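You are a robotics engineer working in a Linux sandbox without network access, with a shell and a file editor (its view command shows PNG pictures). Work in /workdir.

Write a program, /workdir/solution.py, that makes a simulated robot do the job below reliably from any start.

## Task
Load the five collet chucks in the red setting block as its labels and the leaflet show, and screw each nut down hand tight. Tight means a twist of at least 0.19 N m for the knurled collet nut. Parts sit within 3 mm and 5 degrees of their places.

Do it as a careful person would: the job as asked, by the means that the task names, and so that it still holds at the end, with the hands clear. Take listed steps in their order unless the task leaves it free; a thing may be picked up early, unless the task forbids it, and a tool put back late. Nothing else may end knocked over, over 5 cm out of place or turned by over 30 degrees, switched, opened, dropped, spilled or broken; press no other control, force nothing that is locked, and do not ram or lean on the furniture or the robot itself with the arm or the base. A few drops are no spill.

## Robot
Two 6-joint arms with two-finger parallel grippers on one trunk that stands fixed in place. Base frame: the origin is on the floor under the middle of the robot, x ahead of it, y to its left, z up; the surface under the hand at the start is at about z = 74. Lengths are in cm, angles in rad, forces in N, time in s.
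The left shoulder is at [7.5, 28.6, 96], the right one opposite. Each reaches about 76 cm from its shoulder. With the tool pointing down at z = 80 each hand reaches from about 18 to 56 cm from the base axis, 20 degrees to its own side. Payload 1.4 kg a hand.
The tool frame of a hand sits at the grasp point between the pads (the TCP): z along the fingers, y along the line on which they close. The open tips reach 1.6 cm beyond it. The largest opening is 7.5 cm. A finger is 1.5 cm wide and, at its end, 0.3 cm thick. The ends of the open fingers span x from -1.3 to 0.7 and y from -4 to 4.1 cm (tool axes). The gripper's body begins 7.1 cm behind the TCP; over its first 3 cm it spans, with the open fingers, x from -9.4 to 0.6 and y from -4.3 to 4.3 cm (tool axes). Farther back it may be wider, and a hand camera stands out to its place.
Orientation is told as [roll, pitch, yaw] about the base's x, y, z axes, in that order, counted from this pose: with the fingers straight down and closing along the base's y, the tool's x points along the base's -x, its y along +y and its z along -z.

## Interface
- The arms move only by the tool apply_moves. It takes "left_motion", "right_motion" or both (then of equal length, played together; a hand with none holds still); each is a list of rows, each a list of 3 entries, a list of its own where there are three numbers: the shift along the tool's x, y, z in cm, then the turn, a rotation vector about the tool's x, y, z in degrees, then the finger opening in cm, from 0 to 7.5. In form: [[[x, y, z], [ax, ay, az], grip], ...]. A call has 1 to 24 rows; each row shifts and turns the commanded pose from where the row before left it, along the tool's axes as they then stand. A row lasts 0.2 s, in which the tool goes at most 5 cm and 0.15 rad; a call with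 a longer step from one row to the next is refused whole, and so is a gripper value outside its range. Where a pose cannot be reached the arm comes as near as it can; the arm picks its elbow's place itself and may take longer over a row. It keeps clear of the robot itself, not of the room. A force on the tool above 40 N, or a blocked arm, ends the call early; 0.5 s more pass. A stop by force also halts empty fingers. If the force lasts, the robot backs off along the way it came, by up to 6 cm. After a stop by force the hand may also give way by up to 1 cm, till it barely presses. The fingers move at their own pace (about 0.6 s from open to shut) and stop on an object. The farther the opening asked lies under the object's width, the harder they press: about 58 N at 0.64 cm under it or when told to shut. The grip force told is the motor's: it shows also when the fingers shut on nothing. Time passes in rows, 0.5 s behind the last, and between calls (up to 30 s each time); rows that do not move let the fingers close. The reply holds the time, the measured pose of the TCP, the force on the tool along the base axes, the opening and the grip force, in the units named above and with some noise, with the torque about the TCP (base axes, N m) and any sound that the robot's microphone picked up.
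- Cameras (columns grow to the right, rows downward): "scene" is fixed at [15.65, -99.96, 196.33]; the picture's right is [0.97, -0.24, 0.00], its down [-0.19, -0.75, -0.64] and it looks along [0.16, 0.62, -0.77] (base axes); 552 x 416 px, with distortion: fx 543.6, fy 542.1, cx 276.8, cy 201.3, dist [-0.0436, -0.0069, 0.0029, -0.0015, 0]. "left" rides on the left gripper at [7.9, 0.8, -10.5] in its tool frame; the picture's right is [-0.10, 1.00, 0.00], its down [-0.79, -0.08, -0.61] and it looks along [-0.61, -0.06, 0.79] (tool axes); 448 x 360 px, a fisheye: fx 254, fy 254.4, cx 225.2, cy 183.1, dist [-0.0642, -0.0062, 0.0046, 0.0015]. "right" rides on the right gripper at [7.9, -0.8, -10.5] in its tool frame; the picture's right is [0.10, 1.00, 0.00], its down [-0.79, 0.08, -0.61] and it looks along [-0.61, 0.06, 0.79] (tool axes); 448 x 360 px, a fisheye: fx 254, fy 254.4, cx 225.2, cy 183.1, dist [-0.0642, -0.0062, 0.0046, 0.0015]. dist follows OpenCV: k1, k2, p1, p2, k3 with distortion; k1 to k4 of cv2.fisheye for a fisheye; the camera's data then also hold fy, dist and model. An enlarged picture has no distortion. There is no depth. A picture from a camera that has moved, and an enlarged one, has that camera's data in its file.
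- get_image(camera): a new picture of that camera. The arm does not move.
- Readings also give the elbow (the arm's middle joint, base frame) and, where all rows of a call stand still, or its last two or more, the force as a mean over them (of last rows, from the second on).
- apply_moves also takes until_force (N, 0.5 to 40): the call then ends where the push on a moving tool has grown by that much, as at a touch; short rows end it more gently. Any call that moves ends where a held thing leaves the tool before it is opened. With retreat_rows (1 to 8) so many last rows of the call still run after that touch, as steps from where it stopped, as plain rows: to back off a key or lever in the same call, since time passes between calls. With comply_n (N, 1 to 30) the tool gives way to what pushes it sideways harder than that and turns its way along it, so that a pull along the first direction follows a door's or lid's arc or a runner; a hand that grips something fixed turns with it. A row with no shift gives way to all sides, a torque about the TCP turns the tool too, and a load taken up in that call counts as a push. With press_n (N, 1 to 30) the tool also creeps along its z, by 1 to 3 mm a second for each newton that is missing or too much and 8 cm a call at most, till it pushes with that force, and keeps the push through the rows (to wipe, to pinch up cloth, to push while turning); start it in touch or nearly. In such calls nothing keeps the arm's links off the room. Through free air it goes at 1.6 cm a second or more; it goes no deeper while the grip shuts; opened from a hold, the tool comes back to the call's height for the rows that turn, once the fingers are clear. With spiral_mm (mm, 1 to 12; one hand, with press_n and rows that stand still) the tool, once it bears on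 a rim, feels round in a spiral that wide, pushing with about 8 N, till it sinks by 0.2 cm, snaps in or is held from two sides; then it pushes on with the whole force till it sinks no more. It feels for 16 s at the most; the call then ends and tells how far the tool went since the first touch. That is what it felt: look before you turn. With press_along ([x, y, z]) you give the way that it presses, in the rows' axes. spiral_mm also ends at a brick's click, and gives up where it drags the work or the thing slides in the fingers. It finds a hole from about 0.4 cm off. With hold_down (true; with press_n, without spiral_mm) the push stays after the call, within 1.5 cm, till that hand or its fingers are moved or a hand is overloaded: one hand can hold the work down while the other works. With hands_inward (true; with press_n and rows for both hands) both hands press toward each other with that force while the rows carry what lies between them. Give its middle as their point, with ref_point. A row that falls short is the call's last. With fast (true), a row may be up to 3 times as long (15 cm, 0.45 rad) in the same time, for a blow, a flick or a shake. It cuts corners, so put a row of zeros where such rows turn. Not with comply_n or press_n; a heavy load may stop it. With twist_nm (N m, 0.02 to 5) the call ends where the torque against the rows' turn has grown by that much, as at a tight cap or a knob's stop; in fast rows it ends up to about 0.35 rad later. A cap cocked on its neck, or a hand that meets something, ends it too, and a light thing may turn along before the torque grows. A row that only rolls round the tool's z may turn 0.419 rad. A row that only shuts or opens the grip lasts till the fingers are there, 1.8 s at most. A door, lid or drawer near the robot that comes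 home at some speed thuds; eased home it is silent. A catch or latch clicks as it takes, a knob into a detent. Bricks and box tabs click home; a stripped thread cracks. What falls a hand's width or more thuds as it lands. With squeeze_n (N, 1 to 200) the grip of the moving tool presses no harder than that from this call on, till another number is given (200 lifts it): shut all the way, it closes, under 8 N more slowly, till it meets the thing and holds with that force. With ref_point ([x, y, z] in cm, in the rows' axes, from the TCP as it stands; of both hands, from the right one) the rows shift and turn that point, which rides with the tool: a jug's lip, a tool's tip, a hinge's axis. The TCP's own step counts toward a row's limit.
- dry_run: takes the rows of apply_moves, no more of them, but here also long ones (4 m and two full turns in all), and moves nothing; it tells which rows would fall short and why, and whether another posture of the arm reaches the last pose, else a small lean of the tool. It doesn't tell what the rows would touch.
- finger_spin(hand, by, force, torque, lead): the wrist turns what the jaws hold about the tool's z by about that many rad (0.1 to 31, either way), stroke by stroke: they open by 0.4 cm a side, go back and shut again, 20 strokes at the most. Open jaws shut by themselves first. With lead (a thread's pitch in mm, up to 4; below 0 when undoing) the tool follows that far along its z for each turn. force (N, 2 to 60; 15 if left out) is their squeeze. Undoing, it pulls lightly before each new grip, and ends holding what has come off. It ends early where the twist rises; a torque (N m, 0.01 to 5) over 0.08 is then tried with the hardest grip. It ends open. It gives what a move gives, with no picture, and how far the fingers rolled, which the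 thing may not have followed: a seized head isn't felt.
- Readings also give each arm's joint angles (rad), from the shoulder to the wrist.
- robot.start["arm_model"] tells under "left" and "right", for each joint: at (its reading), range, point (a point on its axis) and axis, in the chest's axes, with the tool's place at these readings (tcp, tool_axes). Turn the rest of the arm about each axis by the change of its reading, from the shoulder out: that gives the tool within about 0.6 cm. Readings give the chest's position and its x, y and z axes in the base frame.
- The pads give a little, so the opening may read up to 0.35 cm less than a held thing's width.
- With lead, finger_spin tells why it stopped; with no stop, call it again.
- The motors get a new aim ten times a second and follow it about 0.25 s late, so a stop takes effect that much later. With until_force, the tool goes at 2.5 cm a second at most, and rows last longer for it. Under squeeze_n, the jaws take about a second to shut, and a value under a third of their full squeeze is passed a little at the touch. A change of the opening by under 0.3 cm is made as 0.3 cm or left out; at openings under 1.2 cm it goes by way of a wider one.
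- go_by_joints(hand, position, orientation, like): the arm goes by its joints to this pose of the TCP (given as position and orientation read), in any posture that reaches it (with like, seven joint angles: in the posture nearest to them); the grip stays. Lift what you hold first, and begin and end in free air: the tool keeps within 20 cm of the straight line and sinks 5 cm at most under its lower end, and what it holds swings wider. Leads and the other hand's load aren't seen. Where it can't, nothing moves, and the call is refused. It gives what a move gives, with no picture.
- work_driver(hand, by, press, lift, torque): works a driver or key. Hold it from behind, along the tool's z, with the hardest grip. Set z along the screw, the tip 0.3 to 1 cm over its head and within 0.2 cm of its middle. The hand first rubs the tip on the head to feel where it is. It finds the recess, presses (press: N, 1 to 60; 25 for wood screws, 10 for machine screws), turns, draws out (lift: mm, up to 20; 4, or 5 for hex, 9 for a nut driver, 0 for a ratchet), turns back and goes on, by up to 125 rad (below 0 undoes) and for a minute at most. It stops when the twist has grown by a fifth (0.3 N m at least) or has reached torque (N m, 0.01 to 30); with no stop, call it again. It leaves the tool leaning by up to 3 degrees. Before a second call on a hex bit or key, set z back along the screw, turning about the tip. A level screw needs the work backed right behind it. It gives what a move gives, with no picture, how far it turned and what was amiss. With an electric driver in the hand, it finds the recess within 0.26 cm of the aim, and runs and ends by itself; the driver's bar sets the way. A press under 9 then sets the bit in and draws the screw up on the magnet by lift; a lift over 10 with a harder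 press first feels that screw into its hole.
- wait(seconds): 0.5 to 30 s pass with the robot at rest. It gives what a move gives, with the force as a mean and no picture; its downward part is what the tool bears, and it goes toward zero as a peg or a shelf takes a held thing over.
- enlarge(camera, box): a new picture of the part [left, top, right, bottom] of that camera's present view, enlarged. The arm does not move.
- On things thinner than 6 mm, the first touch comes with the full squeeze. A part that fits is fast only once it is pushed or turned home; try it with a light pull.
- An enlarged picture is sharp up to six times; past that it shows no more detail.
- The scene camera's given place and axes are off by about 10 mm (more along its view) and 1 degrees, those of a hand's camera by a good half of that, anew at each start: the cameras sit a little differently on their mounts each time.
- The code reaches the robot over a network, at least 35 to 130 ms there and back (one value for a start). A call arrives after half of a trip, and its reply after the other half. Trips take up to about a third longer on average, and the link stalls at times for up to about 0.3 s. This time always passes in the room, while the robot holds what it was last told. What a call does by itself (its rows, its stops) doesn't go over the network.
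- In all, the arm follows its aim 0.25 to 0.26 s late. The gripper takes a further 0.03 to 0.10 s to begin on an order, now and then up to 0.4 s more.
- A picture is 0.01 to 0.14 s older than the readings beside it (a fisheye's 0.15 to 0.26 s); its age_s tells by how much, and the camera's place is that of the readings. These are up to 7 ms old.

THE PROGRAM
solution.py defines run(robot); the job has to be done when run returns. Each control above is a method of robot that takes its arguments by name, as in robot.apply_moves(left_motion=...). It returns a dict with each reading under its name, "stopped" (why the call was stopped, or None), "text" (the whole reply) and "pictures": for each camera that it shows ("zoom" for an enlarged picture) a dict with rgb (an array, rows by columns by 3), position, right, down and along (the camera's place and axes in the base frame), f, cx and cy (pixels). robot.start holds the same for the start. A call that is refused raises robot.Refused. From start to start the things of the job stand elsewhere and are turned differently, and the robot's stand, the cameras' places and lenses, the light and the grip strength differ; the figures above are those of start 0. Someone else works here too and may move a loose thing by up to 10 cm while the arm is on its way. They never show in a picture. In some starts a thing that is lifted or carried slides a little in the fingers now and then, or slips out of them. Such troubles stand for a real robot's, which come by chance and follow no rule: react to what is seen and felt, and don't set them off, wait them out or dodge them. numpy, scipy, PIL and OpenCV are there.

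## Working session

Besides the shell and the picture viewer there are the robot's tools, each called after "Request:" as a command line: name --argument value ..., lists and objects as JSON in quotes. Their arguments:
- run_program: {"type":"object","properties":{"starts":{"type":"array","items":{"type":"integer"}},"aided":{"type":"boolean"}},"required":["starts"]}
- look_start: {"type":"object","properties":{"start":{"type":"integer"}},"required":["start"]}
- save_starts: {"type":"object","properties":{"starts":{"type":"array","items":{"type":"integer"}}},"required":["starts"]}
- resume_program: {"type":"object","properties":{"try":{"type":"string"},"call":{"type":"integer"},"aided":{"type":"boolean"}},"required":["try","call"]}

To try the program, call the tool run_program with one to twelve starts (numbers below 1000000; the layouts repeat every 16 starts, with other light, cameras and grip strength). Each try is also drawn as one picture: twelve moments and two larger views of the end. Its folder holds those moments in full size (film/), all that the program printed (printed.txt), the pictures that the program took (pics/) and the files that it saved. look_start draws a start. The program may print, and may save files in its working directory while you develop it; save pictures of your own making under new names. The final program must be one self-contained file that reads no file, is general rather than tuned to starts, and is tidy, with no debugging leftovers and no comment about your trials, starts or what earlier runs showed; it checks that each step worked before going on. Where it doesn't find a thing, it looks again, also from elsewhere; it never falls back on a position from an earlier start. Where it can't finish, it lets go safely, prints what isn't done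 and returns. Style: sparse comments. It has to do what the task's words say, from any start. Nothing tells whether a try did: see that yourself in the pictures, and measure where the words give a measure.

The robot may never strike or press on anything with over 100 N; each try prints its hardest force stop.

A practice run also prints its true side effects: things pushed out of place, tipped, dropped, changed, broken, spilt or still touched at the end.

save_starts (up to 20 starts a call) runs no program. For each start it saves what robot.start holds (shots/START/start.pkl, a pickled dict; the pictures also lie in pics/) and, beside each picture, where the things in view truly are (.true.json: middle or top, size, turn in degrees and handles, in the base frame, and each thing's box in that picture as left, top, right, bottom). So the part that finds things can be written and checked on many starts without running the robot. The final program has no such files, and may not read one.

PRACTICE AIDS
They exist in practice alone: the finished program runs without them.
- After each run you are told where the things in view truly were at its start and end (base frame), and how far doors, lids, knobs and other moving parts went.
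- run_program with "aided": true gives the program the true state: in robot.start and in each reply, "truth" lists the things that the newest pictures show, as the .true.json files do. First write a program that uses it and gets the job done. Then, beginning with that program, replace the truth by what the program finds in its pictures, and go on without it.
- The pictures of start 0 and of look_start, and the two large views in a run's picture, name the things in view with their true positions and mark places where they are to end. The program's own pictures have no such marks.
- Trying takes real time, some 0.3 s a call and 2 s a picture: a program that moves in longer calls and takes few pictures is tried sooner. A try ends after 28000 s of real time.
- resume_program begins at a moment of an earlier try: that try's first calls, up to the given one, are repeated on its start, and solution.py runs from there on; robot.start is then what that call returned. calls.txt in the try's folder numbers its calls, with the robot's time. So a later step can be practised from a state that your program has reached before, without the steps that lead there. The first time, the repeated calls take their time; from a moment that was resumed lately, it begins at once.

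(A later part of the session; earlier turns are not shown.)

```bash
        stopped = "out of reach" if room.min() < min(arm.room(arm.true_joints()), 0) - 0.03 else self.drive({arm: q}, speed, **options)
        if stopped:
            raise Trouble(stopped)

    def settle(self, arm, pose, within=0.12, speed=0.2, tries=3):
        """Goes to a pose and makes up for what the soft joints fall short."""
        for _ in range(tries):
            self.slide(arm, pose, speed)
            off = gap(pose, arm.tool)
            if norm(off[:3]) < within and norm(off[3:]) < within / 5:
                break

    def look(self, arm, box=WIDE):
        view, other = super().look(arm, box), self.other(arm)
        view.fingers += arm_things(other)
        return view

    def watch(self, arm, spots, unlike=(), keep_off=(), **wishes):
        """Brings an arm's camera to where it sees these spots."""
        things = self.in_the_way(arm) + list(keep_off)
        blockers = [t for t in self.in_the_way(arm) if t.distance(np.asarray(spots)).min() > 0.1]
        for q in vantage(arm, spots, things, blockers, unlike, **wishes):
            if norm(q - arm.true_joints()) < 1e-3 or self.travel(arm, q, keep_off=keep_off):
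                return True
        return False


E
cat > src/70_handle.py <<'E'
# ---------------------------------------------------------------- picking up, putting in and turning

HOVER = 0.45
WITHIN = {"chuck": 0.3, "collet": 0.13, "cutter": 0.08, "nut": 0.11}
CHUCK_WEIGHT, CHUCK_CENTRE = 4.6, 7.7


def ring(centre, radius, heights):
    return np.vstack([centre + radius * about(Z, np.arange(6) * np.pi / 3)[..., 0] + height * Z for height in heights])


def lined_up(arm, goal):
    """The tool's pose that puts the held part's foot and axis where the goal has them."""
    lean = turn_between(arm.load.axis, goal[:3, 2])
    tool = swung(arm.tool, lean, arm.load.foot) if norm(turn_vector(lean)) > 0.015 else arm.tool
    return shifted(tool, goal[:3, 3] - arm.load.foot)


def best_fit(part, poses, views, free, reach, **options):
    """Fits a part from each of these poses and keeps the best."""
    trials, options["blockers"] = [part.at(pose) for pose in poses], [t for t in options["blockers"] if t is not part]
    for trial in trials:
        trial.rating = fit(trial, views, free, reach, **options)
    best = max(trials, key=lambda trial: trial.rating)
    part.pose = best.pose
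    return best.rating


class Handler(Hands):
    def __init__(self, robot):
        super().__init__(robot)
        self.bench, self.hints, self.whim = None, [], 0.0

    def planner(self):
        return Planner(self.arms, self.resting(), self.bench, self.whim)

    def lose(self, part):
        """Forgets where a part is, but keeps the place to look at first."""
        self.hints.append(np.r_[part.middle[:2], BENCH + 2])
        self.things.remove(part)

    def near(self, move, later=()):
        """Brings the open hand near to its grip and takes a picture of the part."""
        tool, move.arm.grip = move.part.pose @ move.grip, move.width + SPARE
        self.go(move.arm, backed(tool, BACK), [tool, *later])
        return self.look_at(move.arm, move.part.corners, 1.5)

    def close_in(self, arm, tool):
        self.settle(arm, backed(tool, 1.5), 0.25, 0.3, 2)
        self.settle(arm, tool, 0.14, tries=2)

    def let_go(self, arm, width):
        """Takes the strain off the arm, opens the hand and backs away."""
        self.slide(arm, arm.tool, weight=0.0, fresh=True)
        self.set_grip(arm, width)
        arm.load = None
        self.slide(arm, backed(arm.tool, BACK), 0.3)

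    def pick(self, move):
        arm, part = move.arm, move.part
        lift, before = lift_for(part, self.resting(part)), part.pose
        view = self.near(move, [shifted(part.pose @ move.grip, lift * Z)])
        if len(Probes(part, view, part.middle, self.resting(), 220).uv) > 30:
            met = fit(part, [view], freedom(part, 0.25, 0.03), 0.7, blockers=self.resting())
            self.note("pregrasp", [view], [part], met, part.foot - before[:3, 3])
            if met < 0.4 or norm(part.foot - before[:3, 3]) > 1.2:
                self.lose(part)
                raise Trouble(f"the {part.kind} is not where it was")
        self.close_in(arm, part.pose @ move.grip)
        self.set_grip(arm, 0, squeeze_n=200)
        self.note("closed", [], [], arm.width, move.width, gap(part.pose @ move.grip, arm.tool))
        if not -0.5 < arm.width - move.width < 0.25:
            self.let_go(arm, move.width + SPARE)
            self.lose(part)
            raise Trouble(f"the {part.kind} is not between the fingers")
        hold = inverse(arm.tool) @ part.pose
        centre = carry(hold, [move.grip[2, 3] * Z])[0]
        hold = swung(hold, turn_between(hold[:3, 2], unit(hold[:3, 2] * [1, 0, 1])), centre)
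        arm.load, arm.hold = part, shifted(hold, -centre[1] * Y)
        if part.kind == "chuck":
            arm.lever = carry(arm.hold, [CHUCK_CENTRE * Z])[0]
            self.slide(arm, shifted(arm.tool, 0.2 * Z), weight=CHUCK_WEIGHT)
        self.slide(arm, shifted(arm.tool, lift * Z), 0.3)

    def check_hold(self, arm, views, reach):
        """Fits the held part to pictures, as it may have slid or swung in the fingers."""
        part, axes = arm.load, arm.tool[:3, :3]
        options = dict(free=leeway((0.25, 0.1, 0.25), (0.012, 0.05), 0.012, axes), blockers=self.things, centre=arm.tool[:3, 3])
        start = part.pose
        met = best_fit(part, [start], views, reach=reach, **options)
        if met < 0.45:
            poses = [shifted(swung(start, about(axes[:, 1], swing), arm.tool[:3, 3]), -slid * Z)
                     for swing in (0, -0.15, 0.15, -0.35, 0.35) for slid in (0, 0.8)]
            met = best_fit(part, poses, views, reach=0.7, **options)
        self.note("hold", views, [part], met, part.foot - start[:3, 3], np.degrees(gap(start, part.pose)[3:]))
        part.pose = part.pose if met > 0.3 else start
        arm.hold = inverse(arm.tool) @ part.pose

    def bring(self, arm, seat):
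        """Carries the held part to above a seat; the other hand's camera comes to watch."""
        part, lift = arm.load, seat.mouth - seat.drop + HIGH_HOVER
        table = inverse(arm.hold)[None], np.array([arm.width])
        costs = grip_costs(arm, seat.pose(seat.drop), table, lift, self.resting() + [TRUNK], True)[0]
        if costs.min() >= NEVER:
            costs = grip_costs(arm, seat.pose(seat.drop + 0.4), table, lift - 1.4, self.resting() + [TRUNK], True)[0]
        if costs.min() >= NEVER:
            raise Trouble(f"the {part.kind} cannot be put there in this grip")
        low = seat.pose(seat.drop) @ SPINS[costs.argmin()] @ inverse(arm.hold)
        later = [low, backed(low, BACK)]
        self.go(arm, shifted(low, lift * Z), later)
        if seat.holder:
            spots = ring(seat.pose(seat.mouth)[:3, 3], part.shape.radius * (part.kind != "chuck") + 0.3, (0.2, 1.4))
            keep_off = [thing for tool in later for thing in arm_things(arm, arm.inverse(tool)[0])]
            self.watch(self.other(arm), spots, [arm.camera()[:3, 3]], keep_off, steep=0.45)

    def steer(self, arm, goal, within, tries, speed=0.15):
        """Brings the held part to a pose by the readings, pushing only lightly; gives how far it stays above."""
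        for _ in range(tries):
            self.slide(arm, lined_up(arm, goal), speed)
            off = arm.load.foot - goal[:3, 3]
            if norm(off[:2]) < within and abs(off[2]) < 0.2:
                break
        self.note("steer", [], [], _, off, np.degrees(turn_vector(turn_between(arm.load.axis, goal[:3, 2]))))
        return off[2]

    def aim(self, arm, guide, goal):
        """Lines the held part up above the thing that it is to meet, as both cameras see them."""
        part, within = arm.load, WITHIN[arm.load.kind]
        for attempt in range(5):
            spots = [part.foot, part.point(0, 0, min(part.shape.length, 8)), goal[:3, 3] - 2.5 * Z]
            views = [self.look_at(eye, spots, part.shape.radius + 0.8) for eye in self.arms]
            known = fit(guide, views, leeway(0), 0.45, 0.25, self.things)
            self.note("guide", views, [guide], known)
            self.check_hold(arm, views, 0.3 if attempt else 0.7)
            off = part.foot - goal[:3, 3]
            if norm(off[:2]) < within * (1 + 0.1 * attempt) and abs(off[2]) < 0.3 and part.axis @ goal[:3, 2] > 0.9995:
                return
            self.steer(arm, goal, 0.8 * within, 3)

    def enter(self, arm, seat, guide):
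        for _ in range(4):
            self.aim(arm, guide, seat.pose(seat.mouth + HOVER))
            if self.steer(arm, seat.pose(seat.mouth - 0.6), 1.0, 2) < 0.35:
                return
            self.slide(arm, lined_up(arm, seat.pose(seat.mouth + 1.5)), fresh=True)
        raise Trouble(f"the {arm.load.kind} does not go in")

    def put(self, arm, seat, guide=None):
        """Puts the held part into its seat or down on the bench, and lets go."""
        part = arm.load
        self.bring(arm, seat)
        if seat.holder:
            self.enter(arm, seat, guide or seat.holder)
        else:
            self.check_hold(arm, [self.look_at(arm, part.corners)], 0.7)
            self.steer(arm, seat.pose(0.6), 0.5, 2, 0.25)
        if guide:
            self.steer(arm, seat.pose(0.8), 0.2, 1, 0.25)
            self.aim(arm, seat.holder, seat.pose(0.6))
        elif part.foot[2] > seat.pose(seat.drop + 1.5)[2, 3]:
            self.steer(arm, seat.pose(seat.drop + 0.7), 0.2, 1, 0.25)
        self.steer(arm, seat.pose(seat.drop - 0.1), 1.0, 2)
        self.let_go(arm, arm.width + SPARE + 0.1)
        part.pose = seat.pose()

    def locate(self, part, seat, heights):
        """Looks at a part on its holder with both cameras; gives its height above the seat, or None if it is not there."""
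        for again in range(3):
            views = [self.look_at(arm, part.at(seat.pose()).corners, 1.5) for arm in self.arms]
            known = fit(seat.holder, views, leeway(0), 0.45, 0.25, self.things)
            met = best_fit(part, [seat.pose(h) for h in heights], views, leeway((0.08, 0.08, 0.15), 0.012), 0.4, blockers=self.things)
            height = part.foot[2] - seat.place[2, 3]
            self.note("locate", views, [part, seat.holder], known, met, part.foot - seat.place[:3, 3], part.axis)
            part.pose = seat.pose(height)
            if met > 0.42:
                return height, views
            if again < 2:
                arm = self.arms[again]
                self.watch(arm, ring(part.middle, part.shape.radius + 0.3, (0.5, 1.5)), [view.eye for view in views], steep=0.5)
        return None, views

    def surround(self, part, angle, holder):
        """Brings an open hand round a seated part so that it can turn it; gives the arm, the axis' foot and a stroke's angle."""
        move, stroke = self.planner().turn(part, angle)
        if move.cost >= NEVER:
            raise Trouble(f"no hand can turn the {part.kind}")
        tool = part.pose @ move.grip
        view = self.near(move, [swung(tool, about(Z, t * stroke), part.foot) for t in (0.25, 0.5, 0.75, 1)])
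        eye = view.eye.copy()
        known = fit(holder, [view], leeway(0), 0.45, 0.25, self.things)
        error = (view.eye - eye) * (known > 0.4)
        self.note("surround", [view], [holder, part], move.arm, move.cost, np.degrees(stroke), known, error)
        self.close_in(move.arm, shifted(tool, -error))
        return move.arm, part.foot - error, stroke

    def twist(self, arm, foot, angle, speed, press, most, squeeze):
        """One stroke about an upright axis; gives how far it went and whether the torque stopped it."""
        self.set_grip(arm, 0, squeeze_n=squeeze)
        start = arm.tool
        way = [shifted(swung(start, about(Z, t * angle), foot), -press(t) * Z) for t in np.linspace(0, 1, 15)[1:]]
        stopped = self.drive({arm: arm.inverse(np.array(way))[0]}, speed, twist_nm=most)
        turned = turn_vector(arm.tool[:3, :3] @ start[:3, :3].T)[2]
        self.note("twist", [], [], arm.width, np.degrees(angle), np.degrees(turned), arm.tool[2, 3] - start[2, 3], *self.feel(arm), stopped)
        if stopped and "torque" not in stopped:
            raise Trouble(stopped)
        return turned, bool(stopped)


E
cat >> src/40_find.py <<'E'
def slot_yaw(chuck, views, blockers):
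    """The heading of the slots in an upright chuck's flange."""
    yaws = np.radians(np.arange(0, 180, 1.0))
    sides = np.array([[(s * x, t * y, 9.1) for x in (1.75, 1.85, 1.95) for s, t in SIGNS] for y in (0.7, 0.9)])
    points = chuck.foot + np.einsum("aij,bcj->abci", about(Z, yaws), sides)
    score = np.zeros(len(yaws))
    for view in views:
        uv, scale = view.project(points), view.f / norm(chuck.middle - view.eye)
        seen = view.inside(uv) & ~hidden(points.reshape(-1, 3) + 0.05 * Z, view.eye, blockers + view.fingers).reshape(uv.shape[:-1])
        colours = sample(toned(view, 0.06 * scale), uv)
        contrast = norm(colours[:, 0] - colours[:, 1]) * seen.all(1)
        score += (contrast / (contrast + 25)).sum(1) * min(scale / 25, 1) * unit(view.eye - chuck.middle)[2] ** 2
    return yaws[ndimage.gaussian_filter1d(score, 2, mode="wrap").argmax()]


E
cat > src/80_job.py <<'E'
# ---------------------------------------------------------------- the job

CLUTTER = Thing("clutter", Shape(boxes=[span((15, 90), 80, (BENCH, BENCH + 4))]), frame())
PITCH, NUT_TRAVEL = 0.15, 0.64


class Station:
    """A pocket of the block, and the parts that are in it."""

    def __init__(self, block, pocket, size):
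        self.block, self.size, self.parts, self.done = block, size, {}, set()
        self.base = block.pose @ frame(pos=np.r_[pocket, 0.75])

    def needs(self, kind):
        return kind, self.size * (kind in ("collet", "cutter"))

    def seat(self, kind):
        holder, height, mouth, drop = {"chuck": (None, 0, 6.9, 0.85), "collet": ("chuck", 10.25, 2.28, 1.2),
                                       "cutter": ("collet", 10.25, 3.66, 0.8),
                                       "nut": ("chuck", 12.35, CUTTERS[self.size].length - 2.1, 0)}[kind]
        return Seat(shifted(self.base, height * Z), self.parts.get(holder, self.block), mouth, drop)


class Job(Handler):
    def __init__(self, robot):
        super().__init__(robot)
        self.stations = []

    def loose(self, kind):
        return [t for t in self.resting() if t.kind == kind and all(t is not s.parts.get(kind) for s in self.stations)]

    def missing(self):
        wanted = Counter(station.needs(kind) for station in self.stations for kind in KINDS)
        return list((wanted - Counter((thing.kind, thing.size) for thing in self.things)).elements())

    def get_bearings(self):
        """Looks over the bench, learns the arms' errors and finds the block, its labels and the parts."""
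        left, right = self.arms
        self.drive({right: [own_side(right, PARK)]})
        views = []
        for poses in zip(SURVEY, SURVEY[::-1]):
            for arm in self.arms:
                arm.assume_free()
            self.drive({arm: [own_side(arm, q)] for arm, q in zip(self.arms, poses)})
            views += [Body.look(self, arm) for arm in self.arms]
        self.make_out(views)

    def make_out(self, views):
        tracks, tips, cloud = calibrate(views, self.arms)
        self.things = find_fixtures(Evidence(views), cloud)
        level(views, self.arms, tracks, tips, [thing for thing in self.things if thing.kind in FIXTURES])
        evidence, block = Evidence(views), self.things[0]
        self.bench = bench_outline(evidence)
        self.stations = [Station(block, pocket, size) for pocket, size in zip(POCKETS, read_labels(evidence, block))]
        self.find_all(views)

    def find_all(self, views):
        """Finds the missing parts in pictures of the whole bench, and looks closer where these leave doubt."""
        evidence = Evidence(views, self.resting(), self.bench)
        sure, doubtful = find_parts(evidence, self.missing())
        self.things += sure
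        self.note("found", [], [], sure, "doubtful", doubtful, "missing", self.missing())
        spots = [thing.middle for thing in doubtful[:2]] + leftovers(evidence) if self.missing() else []
        seen = []
        for spot in spots:
            if self.missing() and len(seen) < 8 and all(norm(spot - other) > 7 for other in seen):
                seen.append(spot)
                self.inspect(spot)

    def inspect(self, spot):
        """Looks for missing parts round a spot, from three sides."""
        views, arms = [], sorted(self.arms, key=lambda arm: -arm.side * spot[1])
        for arm in [arms[0], arms[0], arms[abs(spot[1]) < 20], arms[0]]:
            arm.grip = 7.5
            if len(views) < 3 and self.watch(arm, ring(spot, 3, [1.5]), [view.eye for view in views], [CLUTTER], steep=1.1, far=25):
                views.append(self.look(arm))
        sure, doubtful = find_parts(Evidence(views, self.resting(), self.bench, spot[:2], 18), self.missing())
        self.things += sure
        self.note("inspect", views, sure + doubtful, spot, sure, [t.rating for t in sure], doubtful, [t.rating for t in doubtful])

    def search(self, kind):
        """Looks where parts were last seen, and then over the whole bench again."""
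        if self.hints:
            while self.hints and self.missing():
                self.inspect(self.hints.pop())
            self.hints = []
            if all(other != kind for other, _ in self.missing()):
                return
        views = []
        for arm in self.arms:
            arm.grip = 7.5
            self.park(self.other(arm))
            for q in own_side(arm, SURVEY):
                if clearance(*arm_balls(arm, q, hand_balls(7.5)), self.in_the_way(arm), 3.0) > 2.0 and self.travel(arm, q):
                    views.append(self.look(arm))
        for old in [thing for thing in self.things[1:] if thing.kind in FIXTURES]:
            others = [thing for thing in self.things if thing.kind in PAINT and thing is not old]
            if fit(old, best_views(old, views, self.things, 8), leeway((0.3, 0.3, 0), 0, 0.01), 0.6, blockers=self.things) < 0.6 * old.rating:
                old.pose = (find_fixture(old.kind, Evidence(views), others) or old).pose
        self.find_all(views)

    def transfer(self, move, station=None):
        part, seat = move.part, move.seat
        self.note("MOVE", [], [], part, move.arm, move.cost, "to", station and station.size, seat.place[:3, 3], move.grip[2, 3], np.degrees(np.arccos(-move.grip[2, 2])))
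        self.pick(move)
        self.put(move.arm, seat, station.parts["cutter"] if station and part.kind == "nut" else None)
        if station:
            station.parts[part.kind] = part
        elif fit(part, [self.look_at(move.arm, part.corners, 2.0)], freedom(part, 0.4, 0.1), 1.0, blockers=self.things) < 0.5:
            self.lose(part)

    def fetch(self, part, stations):
        """Brings a part from an awkward place to a better one, if there is a way."""
        planner, seats = self.planner(), [s.seat(part.kind) for s in stations if s.needs(part.kind)[1] == part.size]
        move = planner.relay(part, seats) or planner.relay(part, seats, True)
        if move:
            self.transfer(move)
        return bool(move)

    def fetch_early(self, stage):
        """Brings forward the parts that will be out of reach once the block has been filled up to their turn."""
        things = [thing for thing in self.things if thing.kind in PAINT]
        for kind in KINDS:
            planner = Planner(self.arms, things, self.bench)
            for part in self.loose(kind) if KINDS.index(kind) > KINDS.index(stage) and kind != "cutter" else ():
                if planner.least_take(part) > AWKWARD:
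                    self.fetch(part, self.stations)
            things = things + [new_part(*s.needs(kind), s.seat(kind).pose()) for s in self.stations]

    def place_next(self, kind, stations):
        """Puts the handiest part of this kind in, or moves it to a better place first."""
        planner, parts = self.planner(), self.loose(kind)
        if not parts or self.hints:
            return self.search(kind)
        moves = {(part, station): planner.move(part, station.seat(kind))
                 for part in parts for station in stations if station.needs(kind)[1] == part.size}
        table = [[min(moves[part, station].cost, 12) if (part, station) in moves else NEVER for station in stations] for part in parts]
        pairs = sorted(((parts[i], stations[j]) for i, j in zip(*linear_sum_assignment(table))), key=lambda pair: moves[pair].cost)
        options = [(moves[pairs[0]], pairs[0][1])]
        for tight, (part, station) in itertools.product((False, True), pairs):
            if min(move.cost for move, _ in options) > (3 * AWKWARD if tight or len(options) > 1 else AWKWARD + 2 * self.whim):
                relay = planner.relay(part, [s.seat(kind) for s in stations if (part, s) in moves][:3], tight)
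                options += [(relay, None)] * bool(relay) + [(planner.move(part, station.seat(kind), tight), station)]
        move, station = min(options, key=lambda option: option[0].cost)
        if move.cost >= NEVER:
            raise Trouble(f"no hand can take the {kind}")
        return self.transfer(move, station)

    def gone(self, station, part):
        del station.parts[part.kind]
        self.lose(part)
        return Trouble(f"the {part.kind} is not in its seat")

    def engage(self, station):
        """Turns a chuck until its slots drop over the keys."""
        chuck, seat = station.parts["chuck"], station.seat("chuck")
        for attempt in range(6):
            arm = min(self.arms, key=lambda a: norm(a.tool[:3, 3] - chuck.middle))
            height, views = self.locate(chuck, seat, (0, 0.85))
            if height is None:
                raise self.gone(station, chuck)
            if height < 0.35:
                chuck.pose = seat.pose()
                return
            chuck.pose = seat.pose(0.85)
            if max(unit(view.eye - chuck.middle)[2] for view in views) < 0.85 and self.watch(arm, ring(chuck.foot, 2.1, [9.3]), steep=1.4, far=18):
                views = [self.look_at(arm, chuck.corners)]
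                fit(chuck, views, leeway(0), 0.45, 0.25, self.things)
            off = wrap(heading(seat.place[:3, 0]) - slot_yaw(chuck, views, self.things), np.pi)
            self.note("slot", views, [], np.degrees(off))
            arm, foot, stroke = self.surround(chuck, off + np.copysign(0.22 + 0.12 * attempt, off), chuck)
            width = arm.grip
            self.twist(arm, foot, stroke, 0.35, lambda t: min(8 * t, 1) * 0.6, 0.25, 15)
            self.let_go(arm, width)
        raise Trouble("the chuck does not drop over the keys")

    def tighten(self, station):
        """Screws a nut down until the torque stops two strokes in a row."""
        nut, seat = station.parts["nut"], station.seat("nut")
        height, _ = self.locate(nut, seat, (0, -0.3, -NUT_TRAVEL, 0.3))
        if height is None:
            raise self.gone(station, nut)
        nut.pose = seat.pose(max(min(height, 0) - 0.1, -NUT_TRAVEL))
        arm, foot, stroke = self.surround(nut, -2.5, seat.holder)
        start, width, stops, total = arm.tool, arm.grip, 0, 0.0
        due = 2 * np.pi * (height + NUT_TRAVEL) / PITCH
        while stops < 2 and total < due + 10:
            turned, stopped = self.twist(arm, foot, stroke, 0.4 if stops else 0.7, lambda t: 0.1 * t * abs(stroke), 0.35, 12 if total < due + 4 else 20)
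            stops, total = (stops + 1 if turned > -0.7 else 1) * stopped, total - turned
            self.set_grip(arm, width)
            if stops < 2:
                start = shifted(start, max(PITCH * turned / (2 * np.pi), seat.place[2, 3] - NUT_TRAVEL - nut.foot[2]) * Z)
                nut.pose = seat.pose(max(nut.foot[2] - seat.place[2, 3] + PITCH * turned / (2 * np.pi), -NUT_TRAVEL))
                way = [swung(start, about(Z, t * turned), foot) for t in np.linspace(1, 0, 12)[1:]]
                self.drive({arm: arm.inverse(np.array(way))[0]}, fresh=True)
        self.let_go(arm, width)
        height, _ = self.locate(nut, seat, (0, -0.3, -NUT_TRAVEL))
        self.note("tightened", [], [], stops, total / 2 / np.pi, height)
        if stops < 2 or height is None or height > 0.2 - NUT_TRAVEL:
            raise Trouble("the nut is not down tight")

    def finish(self, kind, station):
        """Brings a part that has been put in home, and checks it."""
        part, seat = station.parts[kind], station.seat(kind)
        if kind == "chuck":
            self.engage(station)
        elif kind == "nut":
            self.tighten(station)
        else:
            height, _ = self.locate(part, seat, (0, seat.drop, 2))
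            if height is None:
                raise self.gone(station, part)
            if height > 0.27:
                del station.parts[kind]
                raise Trouble(f"the {kind} is not home")
            part.pose = seat.pose()
        station.done.add(kind)

    def set_aside(self, arm):
        """Puts the held part back into the stand, or down on the bench."""
        part, planner = arm.load, self.planner()
        seats = planner.rests(part, 12)
        for stand in (thing for thing in self.things if thing.kind == "stand" and part.kind == "cutter"):
            places = [frame(pos=stand.point(x, y, 0.4)) for x, y in STAND_HOLES]
            seats += [Seat(place, stand, 2.2, 0.5) for place in places if norm(place[:3, 3] - part.origin) < 1]
        table = inverse(arm.hold)[None], np.array([arm.width])
        self.put(arm, min(seats, key=lambda s: grip_costs(arm, s.pose(s.drop), table, HIGH_HOVER, planner.things, True).min() - 5 * bool(s.holder)))

    def recover(self):
        """Frees both hands after a step has failed."""
        self.wait()
        for arm in self.arms:
            arm.assume_free()
            if arm.load and abs(arm.load.distance(arm.tool[:3, 3] + arm.width / 2 * arm.tool[:3, 1])) < 2 and arm.width > 0.35:
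                self.slide(arm, shifted(arm.tool, lift_for(arm.load, self.resting()) * Z), 0.3)
                self.set_aside(arm)
            elif arm.grip == 0:
                if arm.load:
                    self.lose(arm.load)
                arm.load = None
                self.let_go(arm, max(arm.width, 1.0) + SPARE)

    def load(self, kind):
        """Does one step of the leaflet at all five pockets."""
        failures, early = 0, True
        for _ in range(60):
            stations = [station for station in self.stations if kind not in station.done]
            if not stations:
                return
            try:
                if any(arm.load or arm.grip == 0 for arm in self.arms):
                    self.recover()
                begun = [station for station in stations if kind in station.parts]
                if begun:
                    self.finish(kind, begun[0])
                    failures = self.whim = 0
                elif early:
                    self.fetch_early(kind)
                    early = False
                else:
                    self.place_next(kind, stations)
            except (Trouble, self.robot.Refused) as trouble:
                self.note("TROUBLE", [], [], trouble)
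                failures += 1
                self.whim, early = 0.5 * (failures - 1), early and failures < 3
                if failures > 8:
                    raise Trouble(trouble) from None
            self.save()
        raise Trouble(f"the {kind}s cannot all be found")


E
python3 - <<'E'
def edit(p,*pairs):
    p='/workdir/dev/'+p;s=open(p).read()
    for a,b in pairs:
        assert a in s,(p,a)
        s=s.replace(a,b)
    open(p,'w').write(s)
edit('src/00_head.py',('import itertools\n','import itertools\nfrom collections import Counter\n'),('from scipy.sparse.csgraph','from scipy.optimize import linear_sum_assignment\nfrom scipy.sparse.csgraph'))
edit('src/22_shape.py',('    rating: float = 0.0\n','    rating: float = 0.0\n    origin: np.ndarray = None\n'))
edit('src/70_handle.py',('        arm.load, arm.hold = part, shifted(hold, -centre[1] * Y)\n','        arm.load, arm.hold, part.origin = part, shifted(hold, -centre[1] * Y), part.foot.copy()\n'))
E
tail -c 300 src/40_find.py | head -3; grep -n "^def slot_yaw" -B4 src/40_find.py
```

```text
= sample(toned(view, 0.06 * scale), uv)
        contrast = norm(colours[:, 0] - colours[:, 1]) * seen.all(1)
        score += (contrast / (contrast + 25)).sum(1) * min(scale / 25, 1) * unit(view.eye - chuck.middle)[2] ** 2
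400-        adjust(views, arms, [np.concatenate([a, b]) for a, b in zip(tracks, zip(*rows))], tips, np.repeat([0.004, 0.002, 0.0012], 3), heights)
401-    for thing in things:
402-        thing.pose[2, 3] = BENCH
403-        thing.rating = fit(thing, best_views(thing, views, things, 8), leeway((0.3, 0.3, 0), 0, 0.01), 0.6, blockers=things)
404:def slot_yaw(chuck, views, blockers):
```

```bash
cd /workdir/dev; ls -la . src; wc -l src/*; cat build.py; cat harness.py
```

```text
.:
total 244
drwxr-xr-x 4 agent agent  4096 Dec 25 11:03 .
drwxr-xr-x 8 agent agent  4096 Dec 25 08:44 ..
drwxr-xr-x 2 agent agent  4096 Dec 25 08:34 __pycache__
-rw-r--r-- 1 agent agent   348 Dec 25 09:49 build.py
-rw-r--r-- 1 agent agent  2750 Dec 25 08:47 fitk.py
-rw-r--r-- 1 agent agent  2127 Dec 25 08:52 fitk2.py
-rw-r--r-- 1 agent agent   407 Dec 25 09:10 g1.py
-rw-r--r-- 1 agent agent   953 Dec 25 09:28 g2.py
-rw-r--r-- 1 agent agent  1567 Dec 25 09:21 g3.py
-rw-r--r-- 1 agent agent  3300 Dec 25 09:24 g4.py
-rw-r--r-- 1 agent agent  1555 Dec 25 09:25 g5.py
-rw-r--r-- 1 agent agent  5192 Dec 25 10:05 harness.py
-rw-r--r-- 1 agent agent  2095 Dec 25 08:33 kin0.py
-rw-r--r-- 1 agent agent  1092 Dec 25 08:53 linkfit.py
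-rw-r--r-- 1 agent agent   577 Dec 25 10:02 m.py
-rw-r--r-- 1 agent agent  2517 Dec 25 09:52 mock.py
-rwxr-xr-x 1 agent agent   242 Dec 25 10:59 par.sh
-rw-r--r-- 1 agent agent  3319 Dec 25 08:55 pick_survey.py
-rw-r--r-- 1 agent agent   754 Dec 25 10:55 prep.py
-rw-r--r-- 1 agent agent   272 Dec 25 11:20 q.py
-rw-r--r-- 1 agent agent  5621 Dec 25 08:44 sfm.py
-rw-r--r-- 1 agent agent 89065 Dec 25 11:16 sol.py
drwxr-xr-x 2 agent agent  4096 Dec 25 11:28 src
-rw-r--r-- 1 agent agent   725 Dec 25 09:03 t_cal.py
-rw-r--r-- 1 agent agent  2018 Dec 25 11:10 t_find.py
-rw-r--r-- 1 agent agent  2398 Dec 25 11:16 t_plan.py
-rw-r--r-- 1 agent agent    90 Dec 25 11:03 top.py
-rw-r--r-- 1 agent agent  5616 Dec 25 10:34 util.py
-rw-r--r-- 1 agent agent  1827 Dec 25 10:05 x_common.py
-rw-r--r-- 1 agent agent  1427 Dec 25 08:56 x_data.py
-rw-r--r-- 1 agent agent  2188 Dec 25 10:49 x_fine.py
-rw-r--r-- 1 agent agent  3543 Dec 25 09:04 x_geo.py
-rw-r--r-- 1 agent agent  6467 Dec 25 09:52 x_phys1.py
-rw-r--r-- 1 agent agent  5136 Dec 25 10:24 x_phys2.py
-rw-r--r-- 1 agent agent  1005 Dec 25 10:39 x_survey.py

src:
total 152
drwxr-xr-x 2 agent agent  4096 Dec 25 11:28 .
drwxr-xr-x 4 agent agent  4096 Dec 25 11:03 ..
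-rw-r--r-- 1 agent agent  2632 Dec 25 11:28 00_head.py
-rw-r--r-- 1 agent agent  5554 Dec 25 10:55 10_arm.py
-rw-r--r-- 1 agent agent  2188 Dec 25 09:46 20_view.py
-rw-r--r-- 1 agent agent  6344 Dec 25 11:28 22_shape.py
-rw-r--r-- 1 agent agent  3491 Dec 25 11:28 24_parts.py
-rw-r--r-- 1 agent agent  4457 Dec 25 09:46 26_hand.py
-rw-r--r-- 1 agent agent 10401 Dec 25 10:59 30_calib.py
-rw-r--r-- 1 agent agent  6325 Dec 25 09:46 35_fit.py
-rw-r--r-- 1 agent agent 22806 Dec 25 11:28 40_find.py
-rw-r--r-- 1 agent agent  4320 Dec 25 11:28 44_route.py
-rw-r--r-- 1 agent agent  8360 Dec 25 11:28 45_plan.py
-rw-r--r-- 1 agent agent  4810 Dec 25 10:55 50_body.py
-rw-r--r-- 1 agent agent   762 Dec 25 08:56 60_survey.py
-rw-r--r-- 1 agent agent  3449 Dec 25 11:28 65_hands.py
-rw-r--r-- 1 agent agent 11073 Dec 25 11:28 70_handle.py
-rw-r--r-- 1 agent agent 14351 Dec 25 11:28 80_job.py
   110 src/00_head.py
   128 src/10_arm.py
    57 src/20_view.py
   147 src/22_shape.py
    55 src/24_parts.py
    72 src/26_hand.py
   192 src/30_calib.py
   114 src/35_fit.py
   418 src/40_find.py
    82 src/44_route.py
   163 src/45_plan.py
    95 src/50_body.py
    17 src/60_survey.py
    81 src/65_hands.py
   208 src/70_handle.py
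   271 src/80_job.py
  2210 total
import glob,sys
def text(extra=()):
    return ''.join(open(f).read() for f in sorted(glob.glob('/workdir/dev/src/*.py')))+''.join('\n\n'+open(f).read() for f in extra)
if __name__=='__main__':
    open('/workdir/dev/sol.py','w').write(text(['/workdir/dev/harness.py']))
    open('/workdir/solution.py','w').write(text(sys.argv[1:]).rstrip()+'\n')
import pickle, time, os, traceback
np.set_printoptions(precision=2, suppress=True, linewidth=220)


class Spy:
    def __init__(self, robot, log):
        self._r, self._log, self.start, self.Refused, self.n = robot, log, robot.start, robot.Refused, 0

    def __getattr__(self, name):
        def call(**kw):
            r = getattr(self._r, name)(**kw)
            self.n += 1
            if name != 'enlarge':
                with open('moves.pkl', 'ab') as f: pickle.dump((self.n, name, kw, {k: v for k, v in r.items() if k not in ('pictures', 'truth')}), f)
            if r.get("stopped"):
                print("  call", self.n, name, {k: v for k, v in kw.items() if "motion" not in k and k not in ("press_along", "ref_point")}, "->", r.get("stopped"), file=self._log, flush=True)
            if "sound" in r["text"]:
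                print("  SOUND", self.n, r["text"][r["text"].index("sound"):][:120].replace("\n", " "), file=self._log, flush=True)
            return r
        return call


def fmt(x):
    if isinstance(x, (float, np.floating)): return "%.2f" % x
    if isinstance(x, Thing): return "%s%s@%s" % (x.kind, x.size or "", x.middle.round(1))
    if isinstance(x, Arm): return x.name
    if isinstance(x, (list, tuple)): return "(" + " ".join(map(fmt, x)) + ")"
    return str(x)


SHAPES = dict(block=BLOCK, rack=RACK, stand=STAND, strip=STRIP, leaflet=LEAFLET, chuck=CHUCK, nut=NUT, **{"collet%d" % z: COLLETS[z] for z in SIZES}, **{"cutter%d" % z: CUTTERS[z] for z in SIZES})
SHAPES.update(fl=FINGERS[1], fr=FINGERS[-1], hand=HAND, **{"link%d" % i: s for i, s in enumerate(LINKS)})


def flat(o, memo):
    """Plain containers only, so that any later version of the code can load it."""
    if id(o) in memo: return memo[id(o)]
    if isinstance(o, Shape):
        return {"__shape": [k for k, v in SHAPES.items() if v is o][0]}
    if type(o).__name__ in ("Arm", "View", "Thing", "Seat", "Move", "Station"):
        memo[id(o)] = d = {"__cls": type(o).__name__}
        d["v"] = {k: flat(v, memo) for k, v in vars(o).items()}
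        return d
    if isinstance(o, dict): return {"__dict": [(flat(k, memo), flat(v, memo)) for k, v in o.items()]}
    if isinstance(o, (list, tuple, set)): return type(o)(flat(v, memo) for v in o) if not isinstance(o, set) else {"__set": [flat(v, memo) for v in o]}
    return o


def unflat(o, memo):
    if isinstance(o, dict):
        if id(o) in memo: return memo[id(o)]
        if "__shape" in o: return SHAPES[o["__shape"]]
        if "__set" in o: return {unflat(v, memo) for v in o["__set"]}
        if "__dict" in o: return {unflat(k, memo): unflat(v, memo) for k, v in o["__dict"]}
        memo[id(o)] = x = object.__new__(globals()[o["__cls"]])
        vars(x).update({k: unflat(v, memo) for k, v in o["v"].items()})
        return x
    if isinstance(o, (list, tuple)): return type(o)(unflat(v, memo) for v in o)
    return o


def overlay(v, things, blockers=(), sc=1):
    im = (255 * (v.rgb / 255.) ** 0.7).astype(np.uint8)
    if sc != 1: im = cv2.resize(im, None, fx=sc, fy=sc, interpolation=cv2.INTER_CUBIC)
    for t, col in zip(things, itertools.cycle([(255, 0, 255), (0, 255, 0), (0, 200, 255)])):
        if not len(t.shape.rims) + len(t.shape.lines): continue
        for u in Probes(t, v, t.middle, list(blockers), 130).uv:
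            cv2.circle(im, tuple(np.int32((u * sc + (sc - 1) / 2) * 16)), 12, col, -1, cv2.LINE_AA, 4)
    return im


def spied(cls):
    class Dev(cls):
        SKIP = ("robot", "log", "reply", "t0", "evidence", "shot", "c0")

        def __init__(self, robot, resume=None):
            self.log, self.t0, self.shot, self.c0 = open("log.txt", "a"), time.time(), 0, time.process_time()
            if resume is None:
                super().__init__(Spy(robot, self.log))
            else:
                self.robot, self.reply = Spy(robot, self.log), robot.start
                n, state = pickle.load(open(resume, "rb"))
                vars(self).update(unflat(state, {}))
                self.robot.n = n
                self.take(robot.wait(seconds=0.5)); self.robot.n += 1

        def note(self, tag, views=(), things=(), *what):
            name = ""
            if len(views):
                self.shot += 1
                name = "n%03d_%s" % (self.shot, tag)
                ims = [overlay(v, things, getattr(self, "things", [])) for v in views]
                cv2.imwrite(name + ".jpg", np.hstack(ims)[..., ::-1], [cv2.IMWRITE_JPEG_QUALITY, 88])
                pickle.dump(flat((list(views), list(things), list(self.things)), {}), open(name + ".pkl", "wb"))
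            print("[%d t%.0f r%.0f c%.0f]" % (self.robot.n, self.reply["clock"], time.time() - self.t0, time.process_time() - self.c0), name or tag, *map(fmt, what), file=self.log, flush=True)

        def save(self, tag=""):
            pickle.dump((self.robot.n, flat({k: v for k, v in vars(self).items() if k not in self.SKIP}, {})), open("state%04d.pkl" % self.robot.n, "wb"))
            self.note("SAVED " + tag)

        def feel(self, arm):
            return np.array(self.reply.get(arm.name + "_mean force", self.reply[arm.name + "_ft_force"])), np.array(self.reply[arm.name + "_torque"])
    return Dev
```

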